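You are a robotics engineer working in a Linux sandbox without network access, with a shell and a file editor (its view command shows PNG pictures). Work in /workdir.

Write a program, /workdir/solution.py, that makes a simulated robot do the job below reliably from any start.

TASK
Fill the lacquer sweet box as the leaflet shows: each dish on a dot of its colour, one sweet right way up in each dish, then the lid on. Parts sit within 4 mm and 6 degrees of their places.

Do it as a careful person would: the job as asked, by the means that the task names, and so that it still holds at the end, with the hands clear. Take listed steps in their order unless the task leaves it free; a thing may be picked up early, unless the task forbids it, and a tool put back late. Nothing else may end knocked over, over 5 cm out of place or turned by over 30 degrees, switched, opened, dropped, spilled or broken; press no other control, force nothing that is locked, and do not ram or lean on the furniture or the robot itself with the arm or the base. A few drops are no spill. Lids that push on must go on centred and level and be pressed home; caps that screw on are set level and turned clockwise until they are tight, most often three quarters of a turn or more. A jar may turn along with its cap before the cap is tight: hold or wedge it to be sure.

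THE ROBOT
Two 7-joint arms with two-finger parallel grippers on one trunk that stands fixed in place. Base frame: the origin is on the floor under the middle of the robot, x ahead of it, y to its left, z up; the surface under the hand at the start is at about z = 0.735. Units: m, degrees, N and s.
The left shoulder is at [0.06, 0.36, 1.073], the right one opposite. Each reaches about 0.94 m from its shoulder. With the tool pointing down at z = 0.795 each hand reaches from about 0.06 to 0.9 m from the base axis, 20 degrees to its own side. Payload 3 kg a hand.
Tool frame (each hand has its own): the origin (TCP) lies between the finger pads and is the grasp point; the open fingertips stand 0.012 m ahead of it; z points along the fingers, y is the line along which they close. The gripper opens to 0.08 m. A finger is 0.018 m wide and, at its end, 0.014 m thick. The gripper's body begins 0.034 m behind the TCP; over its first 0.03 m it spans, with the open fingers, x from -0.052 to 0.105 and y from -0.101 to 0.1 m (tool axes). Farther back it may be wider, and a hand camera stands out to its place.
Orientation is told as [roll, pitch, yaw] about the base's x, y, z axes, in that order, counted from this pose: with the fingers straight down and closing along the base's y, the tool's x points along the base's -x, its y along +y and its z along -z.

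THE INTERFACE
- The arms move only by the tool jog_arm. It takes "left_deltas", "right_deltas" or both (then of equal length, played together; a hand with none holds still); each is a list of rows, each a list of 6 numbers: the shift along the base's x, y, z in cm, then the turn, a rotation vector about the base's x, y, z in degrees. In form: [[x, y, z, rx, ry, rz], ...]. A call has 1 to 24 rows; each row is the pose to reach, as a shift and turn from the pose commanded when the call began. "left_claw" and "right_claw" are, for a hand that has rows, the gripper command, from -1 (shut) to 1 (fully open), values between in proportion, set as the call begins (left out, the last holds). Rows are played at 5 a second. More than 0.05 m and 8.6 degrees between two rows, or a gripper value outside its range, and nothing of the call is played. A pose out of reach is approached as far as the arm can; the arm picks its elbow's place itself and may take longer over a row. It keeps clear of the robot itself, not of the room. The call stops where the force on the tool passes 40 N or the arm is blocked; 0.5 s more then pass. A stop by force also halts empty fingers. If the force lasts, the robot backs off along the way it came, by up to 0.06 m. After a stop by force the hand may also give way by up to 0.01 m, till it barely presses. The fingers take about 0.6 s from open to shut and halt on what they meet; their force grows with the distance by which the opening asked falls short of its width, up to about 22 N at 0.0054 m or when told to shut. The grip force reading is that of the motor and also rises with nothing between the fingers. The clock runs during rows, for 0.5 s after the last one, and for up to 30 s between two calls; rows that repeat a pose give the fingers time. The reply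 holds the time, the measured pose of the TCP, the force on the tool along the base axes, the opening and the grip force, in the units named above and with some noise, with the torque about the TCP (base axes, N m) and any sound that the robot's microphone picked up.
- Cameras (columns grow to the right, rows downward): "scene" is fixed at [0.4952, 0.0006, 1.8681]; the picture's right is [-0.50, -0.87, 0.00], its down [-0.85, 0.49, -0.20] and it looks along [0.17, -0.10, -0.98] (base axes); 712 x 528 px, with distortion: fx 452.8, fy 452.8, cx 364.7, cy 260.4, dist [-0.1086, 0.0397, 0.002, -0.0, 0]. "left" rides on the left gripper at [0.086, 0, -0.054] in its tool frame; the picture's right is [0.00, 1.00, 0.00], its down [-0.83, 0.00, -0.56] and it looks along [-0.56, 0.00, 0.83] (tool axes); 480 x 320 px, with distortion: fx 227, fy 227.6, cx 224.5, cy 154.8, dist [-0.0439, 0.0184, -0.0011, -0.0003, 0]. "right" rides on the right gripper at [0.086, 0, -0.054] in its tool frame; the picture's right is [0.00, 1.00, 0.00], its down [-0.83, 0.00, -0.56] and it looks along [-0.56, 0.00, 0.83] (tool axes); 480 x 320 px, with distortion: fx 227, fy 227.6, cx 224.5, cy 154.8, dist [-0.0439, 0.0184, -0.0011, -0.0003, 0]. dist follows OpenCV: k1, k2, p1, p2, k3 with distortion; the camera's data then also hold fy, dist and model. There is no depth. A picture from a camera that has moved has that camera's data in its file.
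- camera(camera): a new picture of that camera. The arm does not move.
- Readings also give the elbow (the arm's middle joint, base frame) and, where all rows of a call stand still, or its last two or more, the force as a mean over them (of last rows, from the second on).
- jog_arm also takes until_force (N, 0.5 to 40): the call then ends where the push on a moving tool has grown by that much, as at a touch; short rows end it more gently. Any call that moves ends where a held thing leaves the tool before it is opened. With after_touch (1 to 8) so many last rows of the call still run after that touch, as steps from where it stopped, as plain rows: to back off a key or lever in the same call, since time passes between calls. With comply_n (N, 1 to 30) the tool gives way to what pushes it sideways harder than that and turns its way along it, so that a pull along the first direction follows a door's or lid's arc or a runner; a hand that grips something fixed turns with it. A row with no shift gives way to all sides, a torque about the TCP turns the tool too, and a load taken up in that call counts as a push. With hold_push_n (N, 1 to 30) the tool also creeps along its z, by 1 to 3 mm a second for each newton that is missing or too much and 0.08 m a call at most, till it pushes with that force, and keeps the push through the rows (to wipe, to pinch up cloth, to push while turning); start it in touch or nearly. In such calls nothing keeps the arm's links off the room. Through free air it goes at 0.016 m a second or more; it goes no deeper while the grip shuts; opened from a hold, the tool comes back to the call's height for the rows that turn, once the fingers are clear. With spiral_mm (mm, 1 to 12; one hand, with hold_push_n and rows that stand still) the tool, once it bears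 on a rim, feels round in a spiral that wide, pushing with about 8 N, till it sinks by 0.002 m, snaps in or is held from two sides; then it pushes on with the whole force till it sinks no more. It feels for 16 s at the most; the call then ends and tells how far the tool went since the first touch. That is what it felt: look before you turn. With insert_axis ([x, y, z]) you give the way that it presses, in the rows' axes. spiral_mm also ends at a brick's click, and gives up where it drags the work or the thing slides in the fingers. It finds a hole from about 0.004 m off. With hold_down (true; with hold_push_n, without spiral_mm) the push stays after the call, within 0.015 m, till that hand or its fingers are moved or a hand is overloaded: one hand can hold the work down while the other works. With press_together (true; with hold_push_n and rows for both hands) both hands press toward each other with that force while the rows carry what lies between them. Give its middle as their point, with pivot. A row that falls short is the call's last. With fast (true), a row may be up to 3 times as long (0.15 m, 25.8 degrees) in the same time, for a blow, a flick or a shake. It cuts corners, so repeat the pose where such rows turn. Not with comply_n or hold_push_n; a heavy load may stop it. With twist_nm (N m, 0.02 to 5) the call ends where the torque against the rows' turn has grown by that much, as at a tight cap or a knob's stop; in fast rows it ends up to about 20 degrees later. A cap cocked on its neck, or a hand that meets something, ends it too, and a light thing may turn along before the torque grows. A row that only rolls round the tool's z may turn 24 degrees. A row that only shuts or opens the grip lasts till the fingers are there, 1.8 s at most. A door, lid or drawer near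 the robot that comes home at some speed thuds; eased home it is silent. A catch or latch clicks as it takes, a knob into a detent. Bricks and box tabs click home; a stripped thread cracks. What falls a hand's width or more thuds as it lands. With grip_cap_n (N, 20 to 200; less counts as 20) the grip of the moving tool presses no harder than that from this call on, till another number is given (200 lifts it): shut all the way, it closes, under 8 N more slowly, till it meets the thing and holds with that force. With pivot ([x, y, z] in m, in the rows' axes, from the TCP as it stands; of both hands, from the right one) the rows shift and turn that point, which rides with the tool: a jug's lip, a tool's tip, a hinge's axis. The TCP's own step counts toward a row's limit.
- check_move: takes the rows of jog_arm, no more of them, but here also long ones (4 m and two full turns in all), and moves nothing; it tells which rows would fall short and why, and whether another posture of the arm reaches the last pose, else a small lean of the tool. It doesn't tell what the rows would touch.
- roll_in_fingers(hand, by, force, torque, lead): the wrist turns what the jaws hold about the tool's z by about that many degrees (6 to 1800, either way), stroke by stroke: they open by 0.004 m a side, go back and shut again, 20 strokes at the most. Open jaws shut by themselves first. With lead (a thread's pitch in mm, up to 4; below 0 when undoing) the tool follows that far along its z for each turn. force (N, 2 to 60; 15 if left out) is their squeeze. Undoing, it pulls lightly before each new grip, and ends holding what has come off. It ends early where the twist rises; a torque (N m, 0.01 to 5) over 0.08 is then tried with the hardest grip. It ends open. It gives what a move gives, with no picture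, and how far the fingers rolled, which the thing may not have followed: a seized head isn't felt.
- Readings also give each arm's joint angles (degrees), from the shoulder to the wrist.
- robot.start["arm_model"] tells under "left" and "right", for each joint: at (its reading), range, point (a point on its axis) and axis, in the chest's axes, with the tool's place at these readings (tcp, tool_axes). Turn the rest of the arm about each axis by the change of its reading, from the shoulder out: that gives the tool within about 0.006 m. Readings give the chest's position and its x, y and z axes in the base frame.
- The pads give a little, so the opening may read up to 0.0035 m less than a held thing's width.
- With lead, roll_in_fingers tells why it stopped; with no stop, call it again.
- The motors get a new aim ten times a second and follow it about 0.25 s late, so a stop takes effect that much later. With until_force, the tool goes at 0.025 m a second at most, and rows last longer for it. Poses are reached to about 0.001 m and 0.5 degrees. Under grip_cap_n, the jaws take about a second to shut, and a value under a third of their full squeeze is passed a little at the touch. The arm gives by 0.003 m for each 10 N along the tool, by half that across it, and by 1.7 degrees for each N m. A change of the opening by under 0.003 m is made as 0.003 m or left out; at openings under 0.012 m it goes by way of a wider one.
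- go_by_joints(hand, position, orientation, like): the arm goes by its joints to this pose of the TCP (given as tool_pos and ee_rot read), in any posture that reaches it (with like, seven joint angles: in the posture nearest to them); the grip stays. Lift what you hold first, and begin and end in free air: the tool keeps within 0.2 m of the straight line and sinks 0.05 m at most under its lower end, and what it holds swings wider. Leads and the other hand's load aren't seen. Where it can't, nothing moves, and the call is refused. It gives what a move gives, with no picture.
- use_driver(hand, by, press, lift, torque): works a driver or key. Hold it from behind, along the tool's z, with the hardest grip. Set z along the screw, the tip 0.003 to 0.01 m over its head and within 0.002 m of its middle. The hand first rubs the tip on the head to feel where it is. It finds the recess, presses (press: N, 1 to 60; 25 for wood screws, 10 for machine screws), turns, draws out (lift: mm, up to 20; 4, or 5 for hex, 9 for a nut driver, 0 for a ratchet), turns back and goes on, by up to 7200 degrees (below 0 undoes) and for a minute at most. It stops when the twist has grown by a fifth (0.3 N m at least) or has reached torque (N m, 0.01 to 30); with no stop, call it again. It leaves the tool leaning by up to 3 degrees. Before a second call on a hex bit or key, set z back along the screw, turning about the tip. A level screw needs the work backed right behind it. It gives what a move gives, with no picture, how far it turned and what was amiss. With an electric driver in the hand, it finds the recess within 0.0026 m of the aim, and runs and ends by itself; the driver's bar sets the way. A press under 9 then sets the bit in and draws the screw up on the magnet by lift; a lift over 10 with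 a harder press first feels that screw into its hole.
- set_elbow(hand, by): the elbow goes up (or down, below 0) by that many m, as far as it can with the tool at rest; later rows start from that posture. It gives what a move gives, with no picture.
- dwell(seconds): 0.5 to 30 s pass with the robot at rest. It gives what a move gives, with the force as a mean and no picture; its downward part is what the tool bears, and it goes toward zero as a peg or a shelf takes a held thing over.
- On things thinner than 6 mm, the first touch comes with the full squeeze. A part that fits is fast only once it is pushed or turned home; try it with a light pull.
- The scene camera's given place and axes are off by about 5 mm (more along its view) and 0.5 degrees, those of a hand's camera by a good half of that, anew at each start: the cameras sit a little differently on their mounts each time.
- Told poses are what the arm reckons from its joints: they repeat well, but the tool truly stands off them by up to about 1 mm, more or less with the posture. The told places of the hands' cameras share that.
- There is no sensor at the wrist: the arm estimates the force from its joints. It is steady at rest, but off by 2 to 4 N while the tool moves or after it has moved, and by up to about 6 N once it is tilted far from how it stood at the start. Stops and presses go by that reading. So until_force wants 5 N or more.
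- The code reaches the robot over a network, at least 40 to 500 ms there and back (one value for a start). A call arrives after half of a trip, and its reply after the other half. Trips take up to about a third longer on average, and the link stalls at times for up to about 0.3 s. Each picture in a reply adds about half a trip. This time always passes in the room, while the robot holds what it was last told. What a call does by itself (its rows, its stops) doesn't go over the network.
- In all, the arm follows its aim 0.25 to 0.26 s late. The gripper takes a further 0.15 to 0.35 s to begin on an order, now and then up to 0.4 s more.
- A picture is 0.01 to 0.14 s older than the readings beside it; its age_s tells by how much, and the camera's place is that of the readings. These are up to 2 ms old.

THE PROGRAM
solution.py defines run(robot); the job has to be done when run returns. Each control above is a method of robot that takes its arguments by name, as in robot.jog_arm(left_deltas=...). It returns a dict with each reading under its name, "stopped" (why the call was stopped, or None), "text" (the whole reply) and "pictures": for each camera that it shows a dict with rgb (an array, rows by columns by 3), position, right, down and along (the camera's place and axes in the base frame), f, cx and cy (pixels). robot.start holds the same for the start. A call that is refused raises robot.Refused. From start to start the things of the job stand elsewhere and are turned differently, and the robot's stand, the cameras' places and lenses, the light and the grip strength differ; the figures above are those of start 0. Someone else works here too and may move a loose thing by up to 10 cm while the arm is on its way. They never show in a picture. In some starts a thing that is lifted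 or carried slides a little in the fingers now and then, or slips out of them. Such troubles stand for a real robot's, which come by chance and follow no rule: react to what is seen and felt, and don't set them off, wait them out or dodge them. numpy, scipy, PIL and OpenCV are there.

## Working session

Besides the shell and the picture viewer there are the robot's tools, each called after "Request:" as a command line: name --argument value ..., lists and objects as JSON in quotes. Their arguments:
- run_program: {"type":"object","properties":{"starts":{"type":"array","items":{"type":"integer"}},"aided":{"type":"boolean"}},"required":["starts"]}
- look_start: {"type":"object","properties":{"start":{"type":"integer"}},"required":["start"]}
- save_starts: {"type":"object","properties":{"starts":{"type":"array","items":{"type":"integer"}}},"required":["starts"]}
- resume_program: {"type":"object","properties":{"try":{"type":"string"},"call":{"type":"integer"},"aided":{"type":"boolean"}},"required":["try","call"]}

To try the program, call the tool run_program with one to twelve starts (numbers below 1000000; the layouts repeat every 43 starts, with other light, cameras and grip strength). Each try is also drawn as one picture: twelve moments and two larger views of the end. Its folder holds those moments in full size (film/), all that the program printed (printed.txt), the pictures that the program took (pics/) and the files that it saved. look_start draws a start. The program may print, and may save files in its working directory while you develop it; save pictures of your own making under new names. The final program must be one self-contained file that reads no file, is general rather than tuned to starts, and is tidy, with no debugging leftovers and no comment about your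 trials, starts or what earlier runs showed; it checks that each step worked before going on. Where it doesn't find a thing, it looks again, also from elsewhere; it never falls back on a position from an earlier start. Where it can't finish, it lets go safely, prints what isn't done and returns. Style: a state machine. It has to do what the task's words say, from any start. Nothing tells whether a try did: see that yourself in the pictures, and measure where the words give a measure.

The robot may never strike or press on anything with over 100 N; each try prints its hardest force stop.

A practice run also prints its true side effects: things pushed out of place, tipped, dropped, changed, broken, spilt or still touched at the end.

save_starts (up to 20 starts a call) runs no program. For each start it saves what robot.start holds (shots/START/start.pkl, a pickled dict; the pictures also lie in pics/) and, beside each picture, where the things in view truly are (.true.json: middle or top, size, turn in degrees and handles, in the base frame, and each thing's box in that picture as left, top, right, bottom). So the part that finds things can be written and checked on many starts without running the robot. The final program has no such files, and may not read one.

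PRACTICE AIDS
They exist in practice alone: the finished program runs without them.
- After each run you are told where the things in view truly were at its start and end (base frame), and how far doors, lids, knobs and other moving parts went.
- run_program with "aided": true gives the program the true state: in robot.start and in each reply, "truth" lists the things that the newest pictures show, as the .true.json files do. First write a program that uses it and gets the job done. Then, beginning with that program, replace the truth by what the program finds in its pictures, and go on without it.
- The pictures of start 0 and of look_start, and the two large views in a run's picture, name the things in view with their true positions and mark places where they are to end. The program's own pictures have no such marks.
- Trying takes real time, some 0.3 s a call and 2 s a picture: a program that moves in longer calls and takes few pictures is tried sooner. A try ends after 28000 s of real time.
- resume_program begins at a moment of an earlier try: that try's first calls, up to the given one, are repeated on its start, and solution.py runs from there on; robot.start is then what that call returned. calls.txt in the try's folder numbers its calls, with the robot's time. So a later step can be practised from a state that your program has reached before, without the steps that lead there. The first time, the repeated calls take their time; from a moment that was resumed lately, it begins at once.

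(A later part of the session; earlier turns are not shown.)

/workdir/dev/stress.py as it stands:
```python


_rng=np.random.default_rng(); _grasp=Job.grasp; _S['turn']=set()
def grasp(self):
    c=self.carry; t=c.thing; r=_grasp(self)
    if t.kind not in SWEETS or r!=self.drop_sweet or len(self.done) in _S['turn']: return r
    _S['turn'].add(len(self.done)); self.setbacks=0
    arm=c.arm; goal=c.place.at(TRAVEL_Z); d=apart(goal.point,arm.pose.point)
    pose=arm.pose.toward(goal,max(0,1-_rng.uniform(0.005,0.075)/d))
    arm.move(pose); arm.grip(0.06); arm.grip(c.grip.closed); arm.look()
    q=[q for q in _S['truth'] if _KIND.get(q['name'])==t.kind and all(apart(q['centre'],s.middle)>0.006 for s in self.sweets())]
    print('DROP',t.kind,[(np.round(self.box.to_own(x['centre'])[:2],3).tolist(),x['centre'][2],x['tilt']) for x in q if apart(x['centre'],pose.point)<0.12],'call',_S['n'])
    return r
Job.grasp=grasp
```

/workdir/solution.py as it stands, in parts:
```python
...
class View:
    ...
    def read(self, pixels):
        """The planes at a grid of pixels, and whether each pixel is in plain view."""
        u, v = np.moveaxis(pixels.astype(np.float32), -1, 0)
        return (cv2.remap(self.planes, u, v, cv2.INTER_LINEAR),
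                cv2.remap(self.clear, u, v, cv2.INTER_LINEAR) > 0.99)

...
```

```bash
cd /workdir && cat src/p3.py
```

```text
# ---------------------------------------------------------------- the arms

DOWNWARD = np.diag([-1.0, 1.0, -1.0])       # the tool's axes at no roll, pitch or yaw
TIP = 0.012                                 # from the TCP to the fingertips
TRAVEL_Z = 0.838
WRIST_BACK, WRIST_SIDE, ARM_LENGTH = 0.207, 0.088, 0.7145
WRIST_PLAY = 158.0                          # yaw to either side of the wrist's middle


@dataclass
class Pose:
    """A pose of the tool. The yaw is not wrapped, as the wrist cannot turn round and round.

    Pitch leans the fingers away from the camera, roll leans them along the line of closing.
    """
    point: np.ndarray
    yaw: float = 0.0
    pitch: float = 0.0
    roll: float = 0.0

    @property
    def angles(self):
        return np.array([self.yaw, self.pitch, self.roll])

    @property
    def axes(self):
        return Rotation.from_euler("ZYX", self.angles * [1, -1, 1], degrees=True).as_matrix() @ DOWNWARD

    def at(self, z):
        return replace(self, point=at_height(self.point, z))

    def shifted(self, shift):
        return replace(self, point=self.point + shift)

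    def toward(self, other, share):
        return Pose(self.point + share * (other.point - self.point),
                    *(self.angles + share * (other.angles - self.angles)))


def pose_of(point, axes, near_yaw):
    yaw, pitch, roll = Rotation.from_matrix(axes @ DOWNWARD).as_euler("ZYX", degrees=True)
    return Pose(np.array(point, float), wrap(yaw, 360, near_yaw), -pitch, roll)


class Arm:
    def __init__(self, robot, name, readings):
        self.robot, self.name, self.readings = robot, name, readings
        self.side = 1 if name == "left" else -1
        start = robot.start
        self.shoulder = (np.array(start["chest position"])
                         + np.array(start["arm_model"][name]["point"][1]) @ np.array(start["chest axes"]))
        picture, pose = start["pictures"][name], self.pose
        camera = Rotation.from_matrix(np.array([picture[k] for k in ("right", "down", "along")]).T)
        self.mount = ((np.array(picture["position"]) - pose.point) @ pose.axes,
                      pose.axes.T @ camera.as_matrix())
        self.calibrated = False

    def reading(self, name):
        return self.readings[f"{self.name}_{name}"]

    @property
    def pose(self):
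        point = self.reading("tool_pos")
        axes = Rotation.from_euler("xyz", self.reading("ee_rot"), degrees=True).as_matrix() @ DOWNWARD
        return pose_of(point, axes, self.middle_yaw(point))

    def middle_yaw(self, point):
        """The tool's yaw with the last joint in the middle of its range."""
        x, y = np.asarray(point)[:2] - self.shoulder[:2]
        return np.degrees(np.arctan2(y, x)) - 45 * self.side

    def stretch(self, pose):
        """The distance from the shoulder to the wrist."""
        along = pose.axes[:, 2]
        wrist = pose.point - WRIST_BACK * along - self.shoulder
        return np.hypot(np.linalg.norm(np.cross(wrist, along)) - WRIST_SIDE, wrist @ along)

    def reaches(self, pose):
        return self.stretch(pose) < ARM_LENGTH and abs(pose.yaw - self.middle_yaw(pose.point)) < WRIST_PLAY

    def drawn_in(self, pose, length):
        return pose.shifted(length * unit((self.shoulder - pose.point) * [1, 1, 0]))

    def within_reach(self, pose):
        """The pose, drawn toward the shoulder as far as it takes to reach it."""
        for length in np.arange(0, 0.4, 0.005):
            if self.stretch(self.drawn_in(pose, length)) < ARM_LENGTH - 0.002:
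                break
        return self.drawn_in(pose, length)

    def detour(self, goal):
        """Poses to pass where the straight way leads out of reach: the hand then turns nearer the shoulder."""
        for length in np.arange(0, 0.3, 0.03):
            first, last = self.drawn_in(self.pose, length), self.drawn_in(goal, length)
            if max(self.stretch(first.toward(last, share)) for share in np.linspace(0.05, 0.95, 19)) < ARM_LENGTH:
                break
        return [first, last] if length else []

    def jog(self, rows, opening=None, **options):
        options[f"{self.name}_deltas"] = [[float(v) for v in row] for row in rows]
        if opening is not None:
            options[f"{self.name}_claw"] = float(np.clip(opening / 0.04 - 1, -1, 1))
        reply = self.robot.jog_arm(**options)
        self.readings.update(reply)
        return reply["stopped"]

    def move(self, goal, opening=None, step=0.04, touch=None):
        """Go straight to a pose. True if it got there.

        A call also ends where the grip seems to lose its load. The move goes on from there,
        and what the hand holds is checked at its end.
        """
        options = {} if touch is None else {"until_force": touch}
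        for _ in range(8):
            now = self.pose
            count = int(max(np.linalg.norm(goal.point - now.point) / step,
                            np.abs(goal.angles - now.angles).sum() / 8)) + 1
            poses = [now.toward(goal, (k + 1) / count) for k in range(min(count, 20))]
            rows = [[*(100 * (pose.point - now.point)),
                     *Rotation.from_matrix(pose.axes @ now.axes.T).as_rotvec(degrees=True)] for pose in poses]
            stopped = self.jog(rows + rows[-1:] * (count <= 20), opening, **options)
            if stopped and "left the tool" not in stopped:
                return False
            if count <= 20 and not stopped:
                return self.is_at(goal)
        return False

    def is_at(self, goal):
        now = self.pose
        return np.linalg.norm(goal.point - now.point) < 0.007 and np.abs(goal.angles - now.angles).max() < 4

    def rise(self, z, opening=None):
        return self.pose.point[2] > z - 0.003 or self.move(self.pose.at(z), opening, step=0.02)

    def travel(self, goal, opening=None):
        """Go to a pose over the top of everything on the board."""
        if not self.rise(TRAVEL_Z):
            return False
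        way = [goal.at(TRAVEL_Z), goal] if goal.point[2] < TRAVEL_Z - 0.02 else [goal]
        return all(self.move(pose, opening) for pose in self.detour(way[0]) + way)

    def lift_elbow(self):
        """Over many moves the elbow drifts sideways, toward postures that reach less far."""
        if abs(self.reading("joint angles")[2]) > 20:
            self.readings.update(self.robot.set_elbow(hand=self.name, by=0.2))

    def grip(self, opening, gently=False):
        self.jog([[0.0] * 6] * 4, opening, grip_cap_n=20 if gently else 200)

    def wiggle(self, radius, depth):
        """Press down by a little and go round in a widening spiral, then back to its middle."""
        share = np.sqrt(np.linspace(0, 1, 22))
        points = np.vstack([radius * share[:, None] * heading(3 * 360 * share), np.zeros((2, 3))])
        self.jog(np.hstack([100 * (points - depth * UP), np.zeros_like(points)]))

    def park(self):
        self.travel(Pose(self.shoulder + [0.34, 0.13 * self.side, -0.09]))

    def view(self, picture):
        pose = self.pose
        return View(picture, pose.point, pose.axes, self.reading("opening"), self.mount)

    def look(self):
        return self.view(self.robot.camera(camera=self.name)["pictures"][self.name])


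# ---------------------------------------------------------------- planning

@dataclass
class Grip:
    """A way to hold a thing."""
    name: str
    offset: np.ndarray      # of the TCP from the thing's top, in its frame
    yaws: tuple             # of the tool against the thing
    approach: float         # opening before and after
    closed: float           # opening asked for
    holds: tuple            # openings that show the thing is held
    leans: list


def leans(pitches, rolls):
    pairs = product({0, *pitches, *(-p for p in pitches)}, {0, *rolls, *(-r for r in rolls)})
    return sorted(pairs, key=lambda pair: lean_cost(*pair))


def lean_cost(pitch, roll):
    return abs(pitch) + 2.5 * abs(roll)


def spreading(kind):
    """Both fingers inside the dish, spread gently against two parallel walls.

    A fan dish is held high up, or the outer finger would meet the box's rim.
    """
    yaws, z, spread = (tuple(SIX + 30), -0.001, 0.033) if kind == "yellow" else ((90.0, 270.0), 0.003, 0.036)
    return Grip("spread", z * UP, yaws, 0.012, spread, (0.024, spread - 0.0015), leans((5, 10, 14), (3, 6, 8, 10)))


def pinches(kind):
    """One wall of the dish between the fingers; this allows a long lean."""
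    shape = SHAPE[kind]
    corners = shape.corners(shape.wall / 2, -0.005)
    return [Grip("pinch", (corners[k] + corners[(k + 1) % len(corners)]) / 2, (angle + 90, angle + 270),
                 0.024, 0.0, (0.0008, 0.007), leans((8, 15, 20, 25, 30), (4,)))
            for k, angle in enumerate(shape.angles)]


# The shut fingers in a dish, to draw it nearer.
HOOK = Grip("hook", -0.003 * UP, tuple(np.arange(0, 360, 10.0)), 0.0, 0.0, (), leans((20, 25, 30, 35, 40), ()))
HOOK_PLAY = 0.018

RELEASE_OPENING = 0.05
SOFT_OPENING = {"mooncake": 0.039, "pastry": 0.041, "persimmon": 0.038}
TIPS_OVER_FOOT = {"mooncake": 0.012, "pastry": 0.009, "persimmon": 0.008}


def around(sweet, board, approach):
    """A light grip round a sweet; one that lies aslant is taken near the line that it tilts about."""
    z, yaws = sweet.foot[2] + TIPS_OVER_FOOT[sweet.kind] + TIP, tuple(np.arange(0, 360, 15.0))
    if is_aslant(sweet, board):
        z = max(BOARD_Z + 0.002 + TIP, sweet.middle[2] + 0.007)
        beyond = SHAPE["board"].normals @ board.to_own(sweet.middle) - SHAPE["board"].distances
        outward = board.yaw + SHAPE["board"].angles[beyond.argmax()]
        yaws = tuple(outward + half + skew for half, skew in product((0, 180), (0, 25, -25)))
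    return Grip("around", at_height(sweet.middle, z) - sweet.top, yaws, approach, SOFT_OPENING[sweet.kind],
                (0.0, 0.05), leans((5, 10, 15, 20), (4, 8)))


def grips_on_fallen(sweet):
    """Grips at several heights: across a fallen sweet's rim, or by its faces where it stands on edge."""
    kind, axis = sweet.kind, sweet.axes[:, 2]
    facing = np.degrees(np.arctan2(axis[1], axis[0]))
    yaws = np.arange(0, 360, 20.0) if abs(axis[2]) > 0.96 else facing + np.array([0, 20, -20, 180, 160, 200])
    half_height = np.hypot(RADIUS[kind] * np.hypot(axis[0], axis[1]), HEIGHT[kind] / 2 * axis[2])
    for rise in np.arange(-0.003, 0.42 * half_height, 0.001):
        offset = sweet.middle - sweet.top + (rise + TIP - 0.002) * UP
        closed = SOFT_OPENING[kind] * np.sqrt(1 - (max(rise, 0.0) / half_height) ** 2)
        yield Grip("around", offset, tuple(yaws), 0.054, closed, (0.0, 0.05), leans((10, 20), ()))
        if abs(axis[2]) < 0.3:
            yield Grip("faces", offset, (facing + 90, facing - 90), 0.034, HEIGHT[kind] - 0.003, (0.0, 0.05),
                       leans((10,), ()))


def is_aslant(sweet, board):
    return sweet.tilt > 8 or 0.001 < board.outside(sweet.middle) < 0.017


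KNOB = Grip("knob", 0.014 * UP, tuple(np.arange(0, 360, 30.0)), 0.055, 0.0, (0.02, 0.032), leans((5, 10), ()))
KNOB_RADIUS, KNOB_HEIGHT = 0.014, 0.027


def grips_for(thing, board):
    """The ways to hold a thing; only the first one goes into the box."""
    if thing.kind in SWEETS:
        return [around(thing, board, 0.062), around(thing, board, 0.051)]
    return [KNOB] if thing.kind == "lid" else [spreading(thing.kind), *pinches(thing.kind)]


BODY = np.array([*product(np.linspace(-0.052, 0.105, 17), np.linspace(-0.1, 0.1, 21), (-0.034,)),
                 *product((-0.06, 0.12), np.linspace(-0.1, 0.1, 5), (-0.07, -0.12))])
FINGER = np.array([*product((-0.009, 0.0, 0.009), (0.0, 0.007, 0.014), (TIP, -0.004)),
                   *product((-0.01, 0.0, 0.01), (0.02, 0.028), (-0.02,))])


def finger_points(opening):
    return np.vstack([(FINGER + [0, opening / 2, 0]) * [1, side, 1] for side in (-1, 1)])


def yaw_of(thing):
    return 0.0 if thing.kind in SWEETS else thing.yaw


def grasp_pose(arm, thing, grip, yaw, pitch, roll):
    """The pose that takes this grip, with the tool at this yaw against the thing."""
    frame = np.eye(3) if thing.kind in SWEETS else thing.axes
    point = thing.top + frame @ grip.offset
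    return pose_of(point, frame @ Pose(point, yaw, pitch, roll).axes, arm.middle_yaw(point))


class Room:
    """What a hand has to keep clear of."""

    def __init__(self, board, things, tried):
        self.board, self.things = board, things
        self.tried = tried      # poses of the tool that are better not taken again

    def clearance(self, pose, opening, but=()):
        """The least distance between the hand and any thing, counted up to 15 mm."""
        points = pose.point + np.vstack([BODY, finger_points(opening)]) @ pose.axes.T
        z = points[:, 2]
        gaps = [0.015, z.min() - TABLE_Z, np.maximum(self.board.outside(points), z - BOARD_Z).min()]
        behind = self.board.to_own(points)[:, 0] - BOARD_HALF[0]
        # the leaflet leans back from behind the board
        gaps.append(np.maximum(0.023 - behind, np.minimum(z - 0.79, (z - TABLE_Z) / 2 + 0.02 - behind)).min())
        for thing in self.things:
            if any(thing is other for other in but) or apart(thing.top, pose.point) > 0.3:
                continue
            beyond = thing.outside(points)
            if thing.kind == "box":
                beyond = np.abs(beyond + 0.0025) - 0.004
            if thing.kind == "lid":
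                knob = np.linalg.norm((points - thing.top)[:, :2], axis=1) - KNOB_RADIUS
                gaps.append(np.maximum(knob, z - thing.top[2] - KNOB_HEIGHT).min())
            gaps.append(np.maximum(beyond, z - thing.hull()[:, 2].max()).min())
        return min(gaps)

    def is_free(self, thing, but):
        """Whether a thing could stand there, wholly on the board and apart from the rest."""
        rim = thing.hull()
        rim = np.vstack([rim, (rim + np.roll(rim, 1, 0)) / 2, thing.top])
        return self.board.outside(rim).max() < -0.008 and all(
            other.outside(rim).min() > 0.015 and thing.outside(other.hull()).min() > 0.015
            for other in self.things if other is not but and apart(other.top, thing.top) < 0.3)


@dataclass
class Carry:
    """One thing taken from where it is to a goal."""
    arm: Arm
    thing: Thing
    grip: Grip
    angles: tuple       # yaw, pitch and roll of the tool against the thing, as it is taken
    place: Pose         # of the tool at the goal
    goal: Thing
    slot: int           # of the box; None for a place on the board
    cost: float

    @property
    def pick(self):
        return grasp_pose(self.arm, self.thing, self.grip, *self.angles)


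def pose_cost(arm, room, pose, opening, but):
    """How awkward a pose is; None if it cannot be taken."""
    if not arm.reaches(pose):
        return None
    gap = room.clearance(pose, opening, but)
    if gap < 0.0009:
        return None
    # where something went wrong, close along another line and look from another side
    repeats = sum(weight * max(0.0, 1 - abs(wrap(pose.yaw - old.yaw, period)) / 50)
                  for old in room.tried if apart(pose.point, old.point) < 0.02
                  for period, weight in ((180, 8), (360, 4)))
    return 1500 * max(0.0, 0.008 - gap) + ((pose.yaw - arm.middle_yaw(pose.point)) / 80) ** 2 + repeats


def over_rim(pose):
    """The pose, at the height where the fingertips just clear a seated dish: they don't fit into it."""
    lowest = (finger_points(RELEASE_OPENING) @ pose.axes.T)[:, 2].min()
    return pose.at(BOX_FLOOR_Z + HEIGHT["pink"] + 0.0015 - lowest)


def leans_on_rim(pose, goal):
    """Whether the fingers in a fan dish lean so far toward its wide side that they meet the box."""
    return goal.kind in ("pink", "green") and -pose.axes[:, 2] @ goal.axes[:, 0] > np.sin(np.radians(3.5))


def ways_to_take(arm, room, thing, grip, pitch, roll):
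    """Cost and yaw of each way to take a grip at this lean."""
    picks = []
    for yaw in grip.yaws:
        pose = grasp_pose(arm, thing, grip, yaw, pitch, roll)
        cost = pose_cost(arm, room, pose, grip.approach, [thing])
        if cost is not None:
            picks.append((cost + 10 * abs(pose.axes[:, 1] @ thing.axes[:, 2]), yaw))
    return picks


def plan_carry(arm, room, thing, grip, goal, slot=None):
    """The least awkward way to take a thing to a goal so that it arrives level, or None."""
    best = None
    for pitch, roll in grip.leans:
        lean = lean_cost(pitch, roll)
        if best and lean > best.cost:
            break
        picks = ways_to_take(arm, room, thing, grip, pitch, roll)
        if thing.kind in SWEETS:
            options = product(sorted(picks)[:1], np.arange(0, 360, 15.0))
        else:
            repeats = np.arange(0, 360, SYMMETRY[thing.kind])
            options = [(pick, pick[1] + repeat) for pick in picks for repeat in repeats]
        for (pick_cost, yaw), goal_yaw in options:
            place = grasp_pose(arm, goal, grip, goal_yaw, pitch, roll)
            if thing.kind in SWEETS and slot is not None:
                place = over_rim(place)
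            elif slot is not None and leans_on_rim(place, goal):
                continue
            place_cost = pose_cost(arm, room, place, min(grip.approach, RELEASE_OPENING), [thing])
            if place_cost is None:
                continue
            pick_yaw = grasp_pose(arm, thing, grip, yaw, pitch, roll).yaw
            cost = lean + pick_cost + place_cost + abs(place.yaw - pick_yaw) / 120
            if best is None or cost < best.cost:
                best = Carry(arm, thing, grip, (yaw, pitch, roll), place, goal, slot, cost)
    return best


def spots_for(arm, board):
    """Places on the board that an arm reaches with ease."""
    spots = board.to_base([(x, y, 0.0) for x in np.arange(-0.12, 0.06, 0.03) for y in np.arange(-0.39, 0.4, 0.03)])
    return [spot for spot in spots if arm.reaches(Pose(spot + 0.03 * unit(spot - arm.shoulder)))]


def plan_relay(arms, room, thing, usable):
    """Move a thing to a free place on the board from where it is usable, or None."""
    board, right = room.board, arms[0]
    spots = sorted(spots_for(right, board), key=lambda spot: apart(spot, thing.top))
    ways = [(arm, grip) for arm, grip in product(arms, grips_for(thing, board))
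            if any(ways_to_take(arm, room, thing, grip, *lean) for lean in grip.leans)]
    turns = (0,) if thing.kind in SWEETS else (0, 40, -40, 80, -80, 120, -120, 180)
    options = []
    for spot in spots if ways else ():
        for turn in turns:
            level = standing(thing.kind, spot, yaw_of(thing) + turn)
            if not (room.is_free(level, thing) and usable(level)):
                continue
            goal = level
            if thing.kind in SWEETS and is_aslant(thing, board):
                goal = replace(thing, top=at_height(spot, thing.top[2] + BOARD_Z - TABLE_Z))
            for arm, grip in ways:
                carry = plan_carry(arm, room, thing, grip, goal)
                if carry:
                    options.append(replace(carry, cost=carry.cost + 6 * (arm is not right)))
            if options:
                return cheapest(options)
    return None


def plan_drag(arms, room, dish):
    """Draw a dish that no grip reaches along the board toward a shoulder, or None."""
    options = []
    for arm, nearer, turn in product(arms, arms, (0, 25, -25)):
        way = about("z", turn) @ unit((nearer.shoulder - dish.top) * [1, 1, 0])
        stations = [replace(dish, top=dish.top + length * way) for length in (0.03, 0.05, 0.07)]
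        carry = all(room.is_free(new, dish) for new in stations) and plan_carry(arm, room, dish, HOOK, stations[-1])
        if carry:
            costs = [pose_cost(arm, room, carry.pick.shifted(length * way), HOOK.closed, [dish])
                     for length in np.arange(0.01, 0.1, 0.01)]
            if None not in costs:
                options.append(replace(carry, cost=carry.cost + max(costs)))
    return cheapest(options)


def plan_righting(arm, room, sweet):
    """Take a fallen sweet to the roomiest place on the board and tip it toward level on the way, or None."""
    others = [thing for thing in room.things if thing is not sweet]
    spot = max(spots_for(arm, room.board), key=lambda spot: (
        min(0.12, *(other.outside(spot) for other in others)) + min(0.07, -room.board.outside(spot))
        - 0.1 * apart(spot, sweet.top)))
    options = []
    for grip in grips_on_fallen(sweet):
        for lean in grip.leans:
            for cost, yaw in ways_to_take(arm, room, sweet, grip, *lean):
                pick = grasp_pose(arm, sweet, grip, yaw, *lean)
                for pitch in range(-50, 40, 10):
                    tilt = replace(sweet, axes=Pose(spot, 0, pitch).axes @ pick.axes.T @ sweet.axes).tilt
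                    effort = cost + 4000 * pick.point[2] + 0.2 * abs(pitch) + 0.3 * lean_cost(*lean)
                    effort += 0.4 * max(tilt, 10) + max(tilt - 45, 0)
                    options.append((effort, grip, (yaw, *lean), pick, pitch, np.radians(tilt)))
    rounding = ROUNDING[sweet.kind][1]
    for _, grip, angles, pick, pitch, tilt in sorted(options, key=lambda option: option[0])[:200]:
        height = rounding + ((RADIUS[sweet.kind] - rounding) * np.sin(tilt)
                             + (HEIGHT[sweet.kind] / 2 - rounding) * abs(np.cos(tilt)))
        carries = []
        for yaw in arm.middle_yaw(spot) + np.arange(-150, 151, 30):
            place = Pose(at_height(spot, BOARD_Z + height), yaw, pitch)
            place = place.shifted(place.axes @ pick.axes.T @ (pick.point - sweet.middle))
            cost = pose_cost(arm, room, place, grip.approach, [sweet])
            # the wrist has little room to lean the fingers toward the shoulder
            if cost is not None and place.axes[:, 2] @ unit((arm.shoulder - spot) * [1, 1, 0]) < 0.2:
                carries.append(Carry(arm, sweet, grip, angles, place, standing(sweet.kind, spot), None, cost))
        if carries:
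            return cheapest(carries)
    return None


def plan_nudge(arm, room, point):
    """The least awkward pose with the lowest part of the shut fingers at a point, or None."""
    options = []
    for pitch, yaw in product((0, 10, -10, 20, -20), arm.middle_yaw(point) + np.arange(-150, 151, 15)):
        tips = finger_points(0.0) @ Pose(point, yaw, pitch).axes.T
        pose = Pose(point - tips[tips[:, 2] < tips[:, 2].min() + 0.0005].mean(0), yaw, pitch)
        cost = pose_cost(arm, room, pose, 0.0, [thing for thing in room.things if thing.kind in DISHES])
        if cost is not None:
            options.append((cost + lean_cost(pitch, 0), pose))
    return min(options, key=lambda option: option[0], default=(0, None))[1]


def cheapest(carries):
    return min(filter(None, carries), key=lambda carry: carry.cost, default=None)


def aim(pose, held, goal):
    """The tool pose that brings a held thing from where it hangs to its goal."""
    if held.kind in SWEETS:
        return pose.shifted((goal.middle - held.middle) * [1, 1, 0])
    turn = about("z", wrap(goal.yaw - held.yaw, SYMMETRY[held.kind]))
    if held.tilt > 1.5:
        turn = turn @ turned(np.cross(held.axes[:, 2], UP))
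    return pose_of(goal.foot + turn @ (pose.point - held.foot), turn @ pose.axes, pose.yaw)
```

```bash
cd /workdir && sed -n 1,330p src/p4.py
```

```text
# ---------------------------------------------------------------- the job

# The leaflet's order: the dishes by colour, then the sweets, then the lid.
STEPS = ([(colour, [k for k, dot in enumerate(DOTS) if dot[0] == colour]) for colour in DISHES]
         + [(FILLING[colour], [k for k, dot in enumerate(DOTS) if dot[0] == colour])
            for colour in ("pink", "green", "yellow")]
         + [("lid", [0])])
LID_TOP_Z = 0.798
RIB_HEIGHT = 0.007
TOLERANCE = 0.004
TOUCH = 6.5             # newtons that end a guarded move
FAINT_GRIP = 0.45       # newtons that empty fingers at rest don't read
NUDGE_DEPTHS = (0.0, 0.001, 0.002, 0.003)
NUDGE_GAIN = 1.2        # a sweet lags behind the fingertips
MOST_SETBACKS = 30


class Job:
    """The state machine. Each state is a method that returns the next state."""

    def __init__(self, robot):
        self.robot = robot
        readings = dict(robot.start)
        self.right, self.left = Arm(robot, "right", readings), Arm(robot, "left", readings)
        self.box = self.board = self.carry = None
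        self.held = None        # place and axes of the held part in the tool's frame
        self.loose = []         # the parts that are still to be put in
        self.leads = []         # points where a fallen sweet may lie
        self.steps = {kind: list(slots) for kind, slots in STEPS}
        self.done = set()       # (kind, slot) of the parts that are in place
        self.newest = None      # the last of them
        self.busy = None        # the arm that is over the board
        self.surveys = 0        # since the last step that worked
        self.tried = []         # poses of the tool, since then, that are better not taken again
        self.setbacks = 0

    def run(self):
        state = self.locate_box
        while state and self.setbacks < MOST_SETBACKS + 3:
            try:
                state = state()
            except self.robot.Refused as refusal:
                state = self.setback(f"a move was refused: {refusal}", self.let_go)
        for kind, slots in self.open_steps():
            print(f"not done: {len(slots)} x {kind}")

    def setback(self, reason, state, *tried):
        self.setbacks += 1
        self.tried += tried
        print(f"setback: {reason}")
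        return state if self.setbacks < MOST_SETBACKS or state == self.let_go else self.finish

    # ------------------------------------------------------------ what is known

    def goal(self, kind, slot):
        """The pose that a part is to have in the box."""
        if kind == "lid":
            return Thing(kind, at_height(self.box.top, LID_TOP_Z), self.box.axes)
        if kind in SWEETS:
            return standing(kind, self.box.to_base(DOTS[slot][1]), support=BOX_FLOOR_Z + DISH_FLOOR)
        return Thing(kind, self.box.to_base(SEATS[slot].top), self.box.axes @ SEATS[slot].axes)

    def open_steps(self):
        steps = [(kind, [k for k in slots if (kind, k) not in self.done]) for kind, slots in self.steps.items()]
        return [(kind, slots) for kind, slots in steps if slots]

    def next_step(self):
        return next(iter(self.open_steps()), (None, []))

    def filled(self):
        """The slots that hold a dish."""
        return [slot for kind, slot in self.done if kind in DISHES]

    def sweets(self):
        return [thing for thing in self.loose + [self.goal(*part) for part in self.done] if thing.kind in SWEETS]

    def dish_under(self, sweet):
        """The slot of the empty dish that a fallen sweet has sunk into, or None."""
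        slots = [slot for kind, slots in self.open_steps() if kind in SWEETS for slot in slots
                 if self.goal(DOTS[slot][0], slot).outside(sweet.middle) < 0]
        return slots[0] if slots and sweet.hull()[:, 2].min() < BOX_FLOOR_Z + DISH_FLOOR + 0.006 else None

    def adopt(self, kind, slot):
        """Leave a fallen sweet in its dish; if that was meant for another kind, the two change places."""
        self.newest = (kind, slot)
        if slot not in self.steps[kind]:
            spare = next(k for k in self.steps[kind] if (kind, k) not in self.done)
            for other in SWEETS:
                self.steps[other] = [{slot: spare, spare: slot}.get(k, k) for k in self.steps[other]]
            print(f"a {kind} fell into a {DOTS[slot][0]} dish and cannot be taken out; it stays there")

    def room(self):
        seated = [self.goal(kind, slot) for kind, slot in self.done if kind in DISHES]
        return Room(self.board, [self.box, *self.loose, *seated], self.tried)

    def use(self, arm):
        """Give one arm the room over the board."""
        other = self.left if arm is self.right else self.right
        if self.busy is not arm:
            other.park()
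            self.busy = arm
        arm.lift_elbow()
        return arm

    def track_box(self, view):
        """Bring the box's pose up to date from a picture. False if it doesn't show there."""
        box = max((fit(self.box, [view], LEVEL, reaches, self.filled())
                   for reaches in ((8, 4, 2, 2), (24, 14, 8, 4, 2, 2))), key=lambda box: box.evidence)
        if box.match < 0.53 or box.evidence < 60:
            found = find_box(view, LEVEL if self.right.calibrated else LOOSE, self.filled(), self.box)
            if not found:
                return False
            box = found[0]
        self.box = box
        return True

    def overview(self, yaw=0.0):
        """A picture of the whole box."""
        arm = self.use(self.right)
        arm.travel(arm.within_reach(Pose(at_height(self.box.top, 0.93), yaw, -15)), 0.08)
        return arm.look()

    # ------------------------------------------------------------ looking

    def locate_box(self):
        pictures = self.robot.start["pictures"]
        views = [] if self.box else [arm.view(pictures[arm.name]) for arm in (self.right, self.left)]
        lookouts = [(0.55, -0.2), (0.7, -0.1), (0.55, 0.1), (0.55, -0.5), (0.4, -0.2)]
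        arm = self.use(self.right)
        while views or lookouts:
            if not views:
                arm.travel(Pose(at_height(lookouts.pop(0), 1.05), 0, -10), 0.08)
                views.append(arm.look())
            found = find_box(views.pop(0), LOOSE, self.filled(), self.box if self.done else None)
            if found:
                self.box = found[0]
                return self.survey if arm.calibrated else self.calibrate
        print("the box was not found")
        return self.finish

    def calibrate(self):
        """Find how the right camera sits on its mount, from pictures of the box all round."""
        arm, views = self.right, [self.overview()]
        if not self.track_box(views[0]):
            return self.setback("the box is not where it was", self.locate_box)
        box, mount = self.box, arm.mount
        for yaw, z in ((-70, 0.87), (0, 0.88), (85, 0.85), (160, 0.88)):
            arm.travel(arm.within_reach(Pose(at_height(box.top, z), yaw)))
            views.append(arm.look())
            box, mount = fit(box, views, reaches=(16, 10, 6, 3), mount=mount)
        box, mount = fit(box, views, reaches=(3, 2, 2), mount=mount)
        if min(fit(box, [view], FIXED, (2,)).match for view in views) < 0.5:
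            return self.setback("the pictures of the box don't agree", self.calibrate)
        self.box, arm.mount, arm.calibrated = box, mount, True
        return self.survey

    def survey(self):
        """List the parts that lie about and those that are in the box; each repeat looks from other places."""
        arm, views = self.use(self.right), []
        shift = 0.05 * heading(120.0 * self.surveys) * (self.surveys > 0)
        self.surveys += 1
        front = [(-0.17, y, -20) for y in (0.36, 0.12, -0.15, -0.42)]
        for x, y, pitch in front + [(-0.04, -0.36, -12), (-0.04, -0.02, -12), (-0.04, 0.22, -12), (-0.04, 0.34, 6)]:
            point = at_height(self.box.top + shift + [x, y, 0], 0.97)
            arm.travel(arm.within_reach(Pose(point, 0, pitch)), 0.08)
            views.append(arm.look())
        view = self.overview()
        if not self.track_box(view):
            return self.setback("the box is not where it was", self.locate_box)
        kind, slots = self.next_step()
        if kind not in SWEETS:
            self.done |= {(kind, slot) for slot in slots if self.see_placed(kind, slot, view)}
        self.board = self.board or find_board(views, self.box.top)
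        found = []
        for view in views:
            for thing in find_lid(view) + find_dishes(view) + find_sweets(view, self.board):
                steepness = unit(view.eye - thing.top)[2]
                size = 100 if thing.kind == "lid" else 1 if thing.kind in SWEETS else 5
                found.append(replace(thing, evidence=size * thing.evidence * steepness ** 2))
        self.loose = [thing for thing in confirmed(found, 0.0)
                      if self.box.outside(thing.middle) > 0.005 and self.board.outside(thing.middle) < 0.12
                      and self.board.to_own(thing.middle)[0] < BOARD_HALF[0] + 0.03]
        self.leads = crossings(kind, views, self.sweets())[:3] if kind in SWEETS else []
        return self.choose

    def search(self):
        """Look from all round at a place where a fallen sweet may lie, and find how it lies."""
        arm, lead, views = self.use(self.right), self.leads.pop(0), []
        kind = self.next_step()[0]
        for yaw in arm.middle_yaw(lead) + np.array([-135, -45, 45, 135]):
            arm.travel(arm.within_reach(Pose(at_height(lead, 0.86), yaw)), 0.08)
            views.append(arm.look())
        marks = [mark for mark in crossings(kind, views, self.sweets()) if apart(mark, lead) < 0.06]
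        sweet = marks and fit_fallen(kind, marks[0], views)
        if not sweet or sweet.match < 0.45:
            return self.choose
        slot = self.dish_under(sweet)
        if slot is not None and sweet.tilt < 12:
            self.adopt(kind, slot)
            return self.inspect
        sweet.fallen = sweet.tilt > 12 or sweet.foot[2] > BOARD_Z + 0.006
        self.loose.append(sweet if sweet.fallen else standing(kind, sweet.middle, support=sweet.foot[2]))
        return self.choose

    def sight(self, arm, thing, views):
        """Find a loose part again in the newest picture, also if it was moved."""
        view = views[-1]
        if thing.fallen:
            return thing if fit(thing, [view], TUMBLED / 10, (3, 2)).match > 0.35 else None
        if thing.kind in SWEETS:
            slack = ROUND if arm.calibrated else ROUND + [0, 0, 0.005, 0, 0, 0]
            same = fit_sweet(thing.kind, mark_of(thing), [view], self.board, slack)
            there = same.match > 0.4 and sweet_kind(same, view) == thing.kind
        else:
            slack = LEVEL if arm.calibrated else UPRIGHT
            same = fit(thing, [view], slack, (10, 6, 3, 2) if arm.calibrated else (20, 12, 6, 3, 2))
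            there = same.shown > 0.25 and same.match > (0.35 if apart(same.top, thing.top) < 0.002 else 0.6)
        found = ([same] if there else find_sweets(view, self.board, slack) if thing.kind in SWEETS
                 else find_lid(view) if thing.kind == "lid" else find_dishes(view, [thing.kind], slack))
        others = [other for other in self.loose if other is not thing] + [self.box]
        found = [new for new in found if apart(new.top, thing.top) < 0.13
                 and all(other.outside(new.middle) > 0 for other in others)]
        seen = min(found, key=lambda new: apart(new.top, thing.top), default=None)
        if seen and seen.kind in SWEETS and len(views) > 1 and apart(seen.top, thing.top) < 0.012:
            return fit_sweet(seen.kind, mark_of(seen), views, self.board, slack)
        return seen

    def check_hand(self, view):
        """The held part as a picture shows it, or None if it doesn't show in the fingers."""
        kind = self.carry.thing.kind
        guess = Thing(kind, view.tcp + view.tool @ self.held[0], view.tool @ self.held[1])
        if kind in SWEETS:
            if self.carry.arm.reading("finger_force") > FAINT_GRIP:
                return guess
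            held = fit(guess, [view], HANGING, (12, 8, 4, 2, 2))
            return guess if held.match > 0.55 and apart(held.top, guess.top) < 0.004 else None
        held = fit(guess, [view], GRIPPED)
        for reaches in ((6, 4, 2, 2), (24, 16, 10, 6, 3, 2)):
            if held.match < 0.85:
                slid = fit(guess, [view], LOOSE, reaches)
                if slid.match > held.match + 0.15:
                    held = slid
                    self.held = ((held.top - view.tcp) @ view.tool, view.tool.T @ held.axes)
        return held if held.match > 0.35 else None

    def holding(self):
        """Whether the part is in the fingers. Where the grip on a sweet is too faint to tell, it is looked at."""
        arm, grip = self.carry.arm, self.carry.grip
        if self.carry.thing.kind in SWEETS:
            return arm.reading("finger_force") > FAINT_GRIP or self.check_hand(arm.look()) is not None
        return grip.holds[0] < arm.reading("opening") < grip.holds[1]

    def line_up(self):
        """Look at the held part and the box in one picture, and give the pose that puts it in.

        None if the part has left its place in the fingers, or the box its place on the board.
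        """
        carry, view, before = self.carry, self.right.look(), self.box
        held = self.check_hand(view) if carry.thing.kind in SWEETS or self.holding() else None
        if held is None or (held.kind != "lid" and not self.track_box(view.without([held]))):
            return None
        if held.kind in SWEETS and apart(self.box.top, before.top) < 0.003:
            self.box = before       # it has not moved, and the last picture showed more of it
        goal = self.goal(held.kind, carry.slot)
        return aim(self.right.pose, held, goal) if apart(goal.top, carry.goal.top) < 0.02 else None

    def see_placed(self, kind, slot, view):
        """Whether a picture shows a part in its place."""
        goal = self.goal(kind, slot)
        if kind == "lid":
            seen = fit(goal, [view], LOOSE, (8, 5, 3, 2))
            return seen.match > 0.4 and seen.tilt < 2 and np.linalg.norm(seen.top - goal.top) < TOLERANCE
        if kind in DISHES:
            seen = fit(goal, [view], SEATED, (3, 2), depth=0.003)
            return seen.match > 0.5 and apart(seen.top, goal.top) < TOLERANCE
        seen = replace(goal, top=top_in_dish(goal, view))
        return fit(seen, [view], ROUND, (4, 3, 2)).match > 0.4 and sweet_kind(seen, view) == kind

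    # ------------------------------------------------------------ deciding

    def plan_direct(self, thing, slots, room):
        if thing.kind in SWEETS and is_aslant(thing, self.board):
            return None
        grip = grips_for(thing, self.board)[0]
        return cheapest(plan_carry(self.right, room, thing, grip, self.goal(thing.kind, slot), slot) for slot in slots)

    def choose(self):
        """Plan the next step of the leaflet; bring a part nearer first where that is needed."""
        kind, slots = self.next_step()
        if not slots:
            return self.finish
        room = self.room()
        things = sorted((t for t in self.loose if t.kind == kind), key=lambda t: apart(t.top, self.box.top))
        if len(things) < len(slots) and self.leads:
            return self.search
        for sweet in (thing for thing in things if thing.fallen):
            slot = self.dish_under(sweet) if sweet.tilt < 65 else None
            self.carry = None if slot in slots else plan_righting(self.right, room, sweet)
            if self.carry:
                return self.approach
            if slot is not None:
                return self.press_flat
            return self.setback(f"a fallen {kind} cannot be taken", self.survey if self.surveys < 3 else self.finish)
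        arms = [self.right, self.left]
        self.carry = cheapest(self.plan_direct(thing, slots, room) for thing in things)
        for thing in things:
            rest = Room(self.board, [other for other in room.things if other is not thing], self.tried)
            self.carry = self.carry or plan_relay(arms, room, thing, lambda moved: self.plan_direct(moved, slots, rest))
        for dish in things if kind in DISHES else ():
            self.carry = self.carry or plan_drag(arms, room, dish)
        if self.carry:
            return self.approach
        if self.surveys > 3:
            return self.finish
        return self.setback(f"no {kind} part {'can be taken' if things else 'is in sight'}", self.survey)

    # ------------------------------------------------------------ handling

    def approach(self):
        """Come down over the part, looking again on the way."""
        carry = self.carry
        arm, thing, views = self.use(carry.arm), carry.thing, []
        planned, planned_pick = replace(thing), carry.pick
        for height, go in ((0.085, arm.travel), (0.035, arm.move)):
            if not go(carry.pick.shifted(height * UP), carry.grip.approach):
                return self.setback("the hand met something on its way", self.survey)
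            views.append(arm.look())
            seen = self.sight(arm, thing, views)
```

```bash
cd /workdir && sed -n 331,800p src/p4.py
```

```text
            if seen is None:
                return self.setback(f"the {thing.kind} part is not where it was", self.survey, carry.pick)
            changed = (seen.kind != planned.kind or apart(seen.top, planned.top) > 0.012
                       or abs(wrap(yaw_of(seen) - yaw_of(planned))) > 10
                       or (len(views) > 1 and abs(seen.tilt - planned.tilt) > 15))
            if not arm.calibrated and not changed:
                seen.top[2] = thing.top[2]
            thing.kind, thing.top, thing.axes = seen.kind, seen.top, seen.axes
            if changed:
                return self.setback(f"the {thing.kind} part lies otherwise than thought", self.choose, planned_pick)
        return self.grasp

    def grasp(self):
        carry = self.carry
        arm, thing, grip, pick = carry.arm, carry.thing, carry.grip, carry.pick
        arm.move(pick.shifted(0.025 * UP), touch=TOUCH)
        arm.move(pick, step=0.004, touch=TOUCH)
        if arm.pose.point[2] > pick.point[2] + 0.003:
            arm.rise(TRAVEL_Z)
            return self.setback(f"the fingers met something at the {thing.kind} part", self.choose, pick)
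        if grip is HOOK:
            return self.drag
        arm.grip(grip.closed, gently=thing.kind in SWEETS)
        pose = arm.pose
        self.held = ((thing.top - at_height(pick.point, pose.point[2])) @ pick.axes, pick.axes.T @ thing.axes)
        self.loose.remove(thing)
        self.newest = (thing.kind, carry.slot)
        if not ((thing.kind in SWEETS or self.holding()) and arm.rise(TRAVEL_Z) and self.holding()):
            return self.setback(f"the {thing.kind} part is not in the fingers", self.let_go, pick)
        if carry.slot is None:
            return self.set_down
        return self.drop_sweet if thing.kind in SWEETS else self.put_lid if thing.kind == "lid" else self.seat_dish

    def release(self):
        arm, grip = self.carry.arm, self.carry.grip
        arm.grip(min(grip.approach, RELEASE_OPENING))
        self.held = None
        arm.rise(TRAVEL_Z)

    def drag(self):
        """Draw the dish along the board; the next approach tells where it came to stand."""
        carry = self.carry
        way = unit(carry.place.point - carry.pick.point)
        carry.arm.move(carry.place.shifted(HOOK_PLAY * way), step=0.005, touch=TOUCH)
        carry.arm.move(carry.arm.pose.shifted(-HOOK_PLAY / 2 * way), step=0.005)
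        carry.arm.rise(TRAVEL_Z)
        carry.thing.top = carry.goal.top
        return self.choose

    def set_down(self):
        """Put a part down on the board, to be taken afresh."""
        carry = self.carry
        if not (carry.arm.travel(carry.place.shifted(0.02 * UP)) and self.holding()):
            return self.setback(f"the {carry.thing.kind} part left the fingers", self.let_go)
        carry.arm.move(carry.place.shifted(0.001 * UP), step=0.003, touch=TOUCH)
        self.release()
        if carry.thing.fallen:
            self.leads = [carry.goal.middle]
            return self.setback(f"a fallen {carry.thing.kind} had to be picked up", self.search)
        self.loose.append(standing(carry.goal.kind, carry.goal.top, yaw_of(carry.goal)))
        if carry.thing.kind in SWEETS:
            self.tried.append(carry.place)      # the grip may have flattened it along this line
        return self.choose

    def seat_dish(self):
        """Lower the dish between the ribs by sight; where it rests on one, feel for the way in."""
        arm, seated = self.right, self.carry.place
        for attempt in range(5):
            seated = arm.travel(seated.shifted(0.053 * UP)) and self.line_up()
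            if not seated:
                return self.setback("the dish and the box don't show together", self.let_go, self.carry.place)
            arm.move(seated.shifted(0.048 * UP))
            for height, step in ((0.016, 0.006), (0.009, 0.002), (0.001, 0.0013)):
                if not arm.move(seated.shifted(height * UP), step=step, touch=TOUCH):
                    break
            if abs(arm.pose.point[2] - seated.point[2] - RIB_HEIGHT) < RIB_HEIGHT / 2 and self.holding():
                arm.wiggle(0.0024, 0.0018)
                arm.move(arm.pose.at(seated.point[2] + 0.001), step=0.0013, touch=TOUCH)
            if arm.pose.point[2] - seated.point[2] < RIB_HEIGHT / 2:
                self.release()
                return self.inspect
        return self.setback("the dish does not go down", self.let_go, seated)

    def drop_sweet(self):
        """Let the sweet down into its dish from just over the rim."""
        arm = self.right
        pose = arm.travel(self.carry.place.shifted(0.038 * UP)) and self.line_up()
        if not pose:
            return self.setback("the sweet and the box don't show together", self.let_go, self.carry.place)
        lowest = over_rim(pose)
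        arm.move(pose.shifted(-0.005 * UP))
        for height, step in ((0.008, 0.006), (0.0, 0.003)):
            if not arm.move(lowest.shifted(height * UP), step=step, touch=TOUCH):
                break
        if arm.pose.point[2] > lowest.point[2] + 0.004:
            return self.setback("the sweet does not go down", self.let_go, pose)
        self.release()
        return self.inspect

    def put_lid(self):
        arm = self.right
        seated = arm.travel(self.carry.place.shifted(0.033 * UP)) and self.line_up()
        if not seated:
            return self.setback("the lid does not show in the hand", self.let_go)
        arm.move(seated.shifted(0.028 * UP))
        arm.move(seated.shifted(0.016 * UP), step=0.004, touch=TOUCH)
        arm.move(seated.shifted(-0.003 * UP), step=0.002, touch=10)
        if arm.pose.point[2] > seated.point[2] + 0.003:
            return self.setback("the lid does not go down", self.let_go)
        self.release()
        return self.inspect

    def inspect(self):
        """Check from above that the new part is in its place, and that the others still are."""
        new = self.newest
        self.done.add(new)
        doubtful = {new} if new[0] == "lid" else set(self.done)
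        for yaw in (0, 60, -60, 120):
            view = self.overview(yaw)
            if new[0] == "lid" or self.track_box(view):
                doubtful = {part for part in doubtful if not self.see_placed(*part, view)}
            if not doubtful:
                self.surveys, self.tried = 0, []
                return self.centre_sweet if new[0] in SWEETS else self.choose
        self.done -= doubtful
        return self.setback(f"not in place: {sorted(doubtful)}", self.survey)

    def nudge(self, point, shift):
        """Set the shut fingertips lightly on a point of a sweet and draw it along."""
        arm = self.right
        pose = plan_nudge(arm, self.room(), point)
        if pose and arm.travel(pose.shifted(0.03 * UP), 0.0):
            if arm.move(pose.shifted(0.008 * UP), step=0.004, touch=TOUCH):
                arm.move(pose, step=0.002, touch=TOUCH)
            arm.move(arm.pose.shifted(shift), step=0.001, touch=2 * TOUCH)

    def centre_sweet(self):
        """Where the new sweet lies off its place, draw it there."""
        for press in (*NUDGE_DEPTHS, None):
            view = self.overview()
            if not self.track_box(view):
                return self.setback("the box is not where it was", self.locate_box)
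            goal = self.goal(*self.newest)
            top = top_in_dish(goal, view)
            off = apart(top, goal.top)
            if off < 0.6 * TOLERANCE or press is None:
                break
            self.nudge(top - press * UP, NUDGE_GAIN * (goal.top - top))
        if off > TOLERANCE:
            print(f"not done: a {goal.kind} lies {1000 * off:.0f} mm off the middle of its dish")
        return self.choose

    def press_flat(self):
        """Ease down the high side of a sweet that leans in a dish, so that its foot slides out."""
        sweet = next(thing for thing in self.loose if thing.fallen)
        goal = self.goal(sweet.kind, self.dish_under(sweet))
        self.loose.remove(sweet)
        downhill, tilt, reach = unit(sweet.axes[:, 2] * [1, 1, 0]), np.radians(sweet.tilt), RADIUS[sweet.kind] - 0.008
        crest = sweet.middle + (0.006 - reach * np.cos(tilt)) * downhill + (0.01 + reach * np.sin(tilt)) * UP
        self.nudge(crest, goal.top + (0.006 - reach) * downhill + 0.002 * UP - crest)
        self.leads = [goal.middle]
        return self.setback(f"a fallen {sweet.kind} leaned in a dish", self.search)

    def let_go(self):
        """Empty the hand where the part was taken; if it seems empty, just high enough to clear the part."""
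        if self.held is not None:
            arm, pick = self.carry.arm, self.carry.pick
            height = 0.001 if self.holding() else 0.03
            arm.travel(pick.shifted((height + 0.02) * UP))
            arm.move(pick.shifted(height * UP), step=0.003, touch=TOUCH)
            self.release()
        return self.survey if self.setbacks < MOST_SETBACKS else self.finish

    def finish(self):
        for arm in (self.left, self.right):
            arm.park()
        return None


def run(robot):
    Job(robot).run()
```

```bash
cd /workdir && cat src/p[1-9].py dev/shim.py dev/stress.py > solution.py && cat dev/shim.py && python -c "import ast;ast.parse(open('/workdir/solution.py').read())" && ls runs | tail -5
```

```text
# ======== dev shim
import sys as _sys, pickle as _pickle, time as _time, traceback as _tb
_KIND={'pink fan dish':'pink','green fan dish':'green','yellow six-sided dish':'yellow','mooncake':'mooncake','white pastry':'pastry','dried persimmon':'persimmon','lacquer lid':'lid','lacquer sweet box':'box','sweet box board':'board'}
_S={'truth':None,'n':0,'short':[]}
def _desc(t):
    if t is None: return 'None'
    s=f'{t.kind} {np.round(t.top,4).tolist()} yaw {t.yaw:.1f} tilt {t.tilt:.1f} m {t.match:.2f} sh {t.shown:.2f}'
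    T=_S['truth']
    if T:
        T=T['things'] if isinstance(T,dict) else T
        c=[q for q in T if _KIND.get(q['name'])==t.kind and 'centre' in q]
        if c:
            q=min(c,key=lambda q:apart(q['centre'],t.middle))
            s+=f" | true {q['centre']} yaw {q.get('yaw')} tilt {q.get('tilt')} err {np.round(1000*(t.middle-np.array(q['centre'])),1).tolist()}"
    return s
def _hook():
    def state(name):
        f=getattr(Job,name)
        def g(self,*a,**k):
            t0=_time.process_time(); print(f'== {name} (call {_S["n"]})'); r=f(self,*a,**k)
            if name=='choose' and self.carry and r==self.approach:
                c=self.carry; print(f'   plan {c.arm.name} {c.grip.name} {_desc(c.thing)} -> slot {c.slot} {np.round(c.goal.top,3).tolist()} pick {np.round(c.pick.angles,0).tolist()} place {np.round(c.place.angles,0).tolist()} cost {c.cost:.0f} cpu {_time.process_time()-t0:.1f}')
            if name=='search': print('   fallen',[_desc(t) for t in self.loose if t.fallen])
            if name=='survey': print('   leads',np.round(self.leads,3).tolist())
            if name=='survey' and _S['n']<60:
                for t in self.loose: print('   loose',_desc(t))
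                if self.board: print('   board',_desc(self.board))
            if name in('calibrate','locate_box') and self.box: print('   box',_desc(self.box),'mount',np.round(self.right.mount[0]*1000,1).tolist())
            return r
        setattr(Job,name,g)
    for n in [n for n,f in vars(Job).items() if callable(f) and n in _STATES]: state(n)
    def report(name):
        f=getattr(Job,name)
        def g(self,*a,**k):
            r=f(self,*a,**k)
            if name=='track_box': print('   track_box',r,_desc(self.box))
            elif isinstance(r,Thing) or r is None: print('  ',name,_desc(r))
            else: print('  ',name,r)
            return r
        setattr(Job,name,g)
    for n in _REPORTS:
        if hasattr(Job,n): report(n)
    sb=Job.setback
    def setback(self,reason,*a,**k):
        _S['short'].append(f'{_S["n"]}:{reason}'); return sb(self,reason,*a,**k)
    Job.setback=setback
_STATES='search press_flat centre_sweet drag locate_box calibrate survey choose approach grasp set_down seat_dish drop_sweet put_lid inspect let_go finish review nudge put_back audit'.split()
_REPORTS='sight check_hand track_box'.split()
_run=run
def run(robot):
    log=[]; real=_sys.stdout; _sys.stdout=open('out.txt','w'); _hook()
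    def strip(r):
        e={k:v for k,v in r.items() if k!='pictures'}
        e['pictures']={n:{k:v for k,v in p.items() if k!='rgb'} for n,p in (r.get('pictures') or {}).items()}
        return e
    _S['truth']=robot.start.get('truth')
    class P:
        Refused=robot.Refused; start=robot.start
        def __getattr__(s,name):
            def f(**kw):
                _S['n']+=1
                try: r=getattr(robot,name)(**kw)
                except robot.Refused as e:
                    log.append(dict(call=name,kw=kw,refused=str(e))); print(f'{_S["n"]} {name} REFUSED {e}'); raise
                log.append(dict(call=name,kw=kw,reply=strip(r)))
                if name=='camera':
                    _S['truth']=r.get('truth'); print(f'{_S["n"]} camera {kw["camera"]}')
                else:
                    h='left' if 'left_deltas' in kw or kw.get('hand')=='left' else 'right'
                    print(f'{_S["n"]} t={r.get("clock")} {h[0]} {r.get(h+"_tool_pos")} {r.get(h+"_ee_rot")} F{r.get(h+"_ft_force")} o={r.get(h+"_opening")} g={r.get(h+"_finger_force")}'+(f' STOP {r["stopped"][:90]}' if r.get('stopped') else '')+(' SOUND '+str(r.get('sound')) if r.get('sound') else ''))
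                    _S['clock']=r.get('clock')
                return r
            return f
    err=''
    try: _run(P())
    except Exception: err=_tb.format_exc(); print(err)
    _sys.stdout.close(); _sys.stdout=real
    _pickle.dump(dict(start=strip(robot.start),log=log),open('log.pkl','wb'))
    print(f'calls {_S["n"]} clock {_S.get("clock")} cpu {_time.process_time():.0f}', len(_S['short']), [l.strip() for l in open('out.txt') if l.startswith('not done')], err[-400:])
039_start16
039_start19
039_start2
039_start7
039_start9
```

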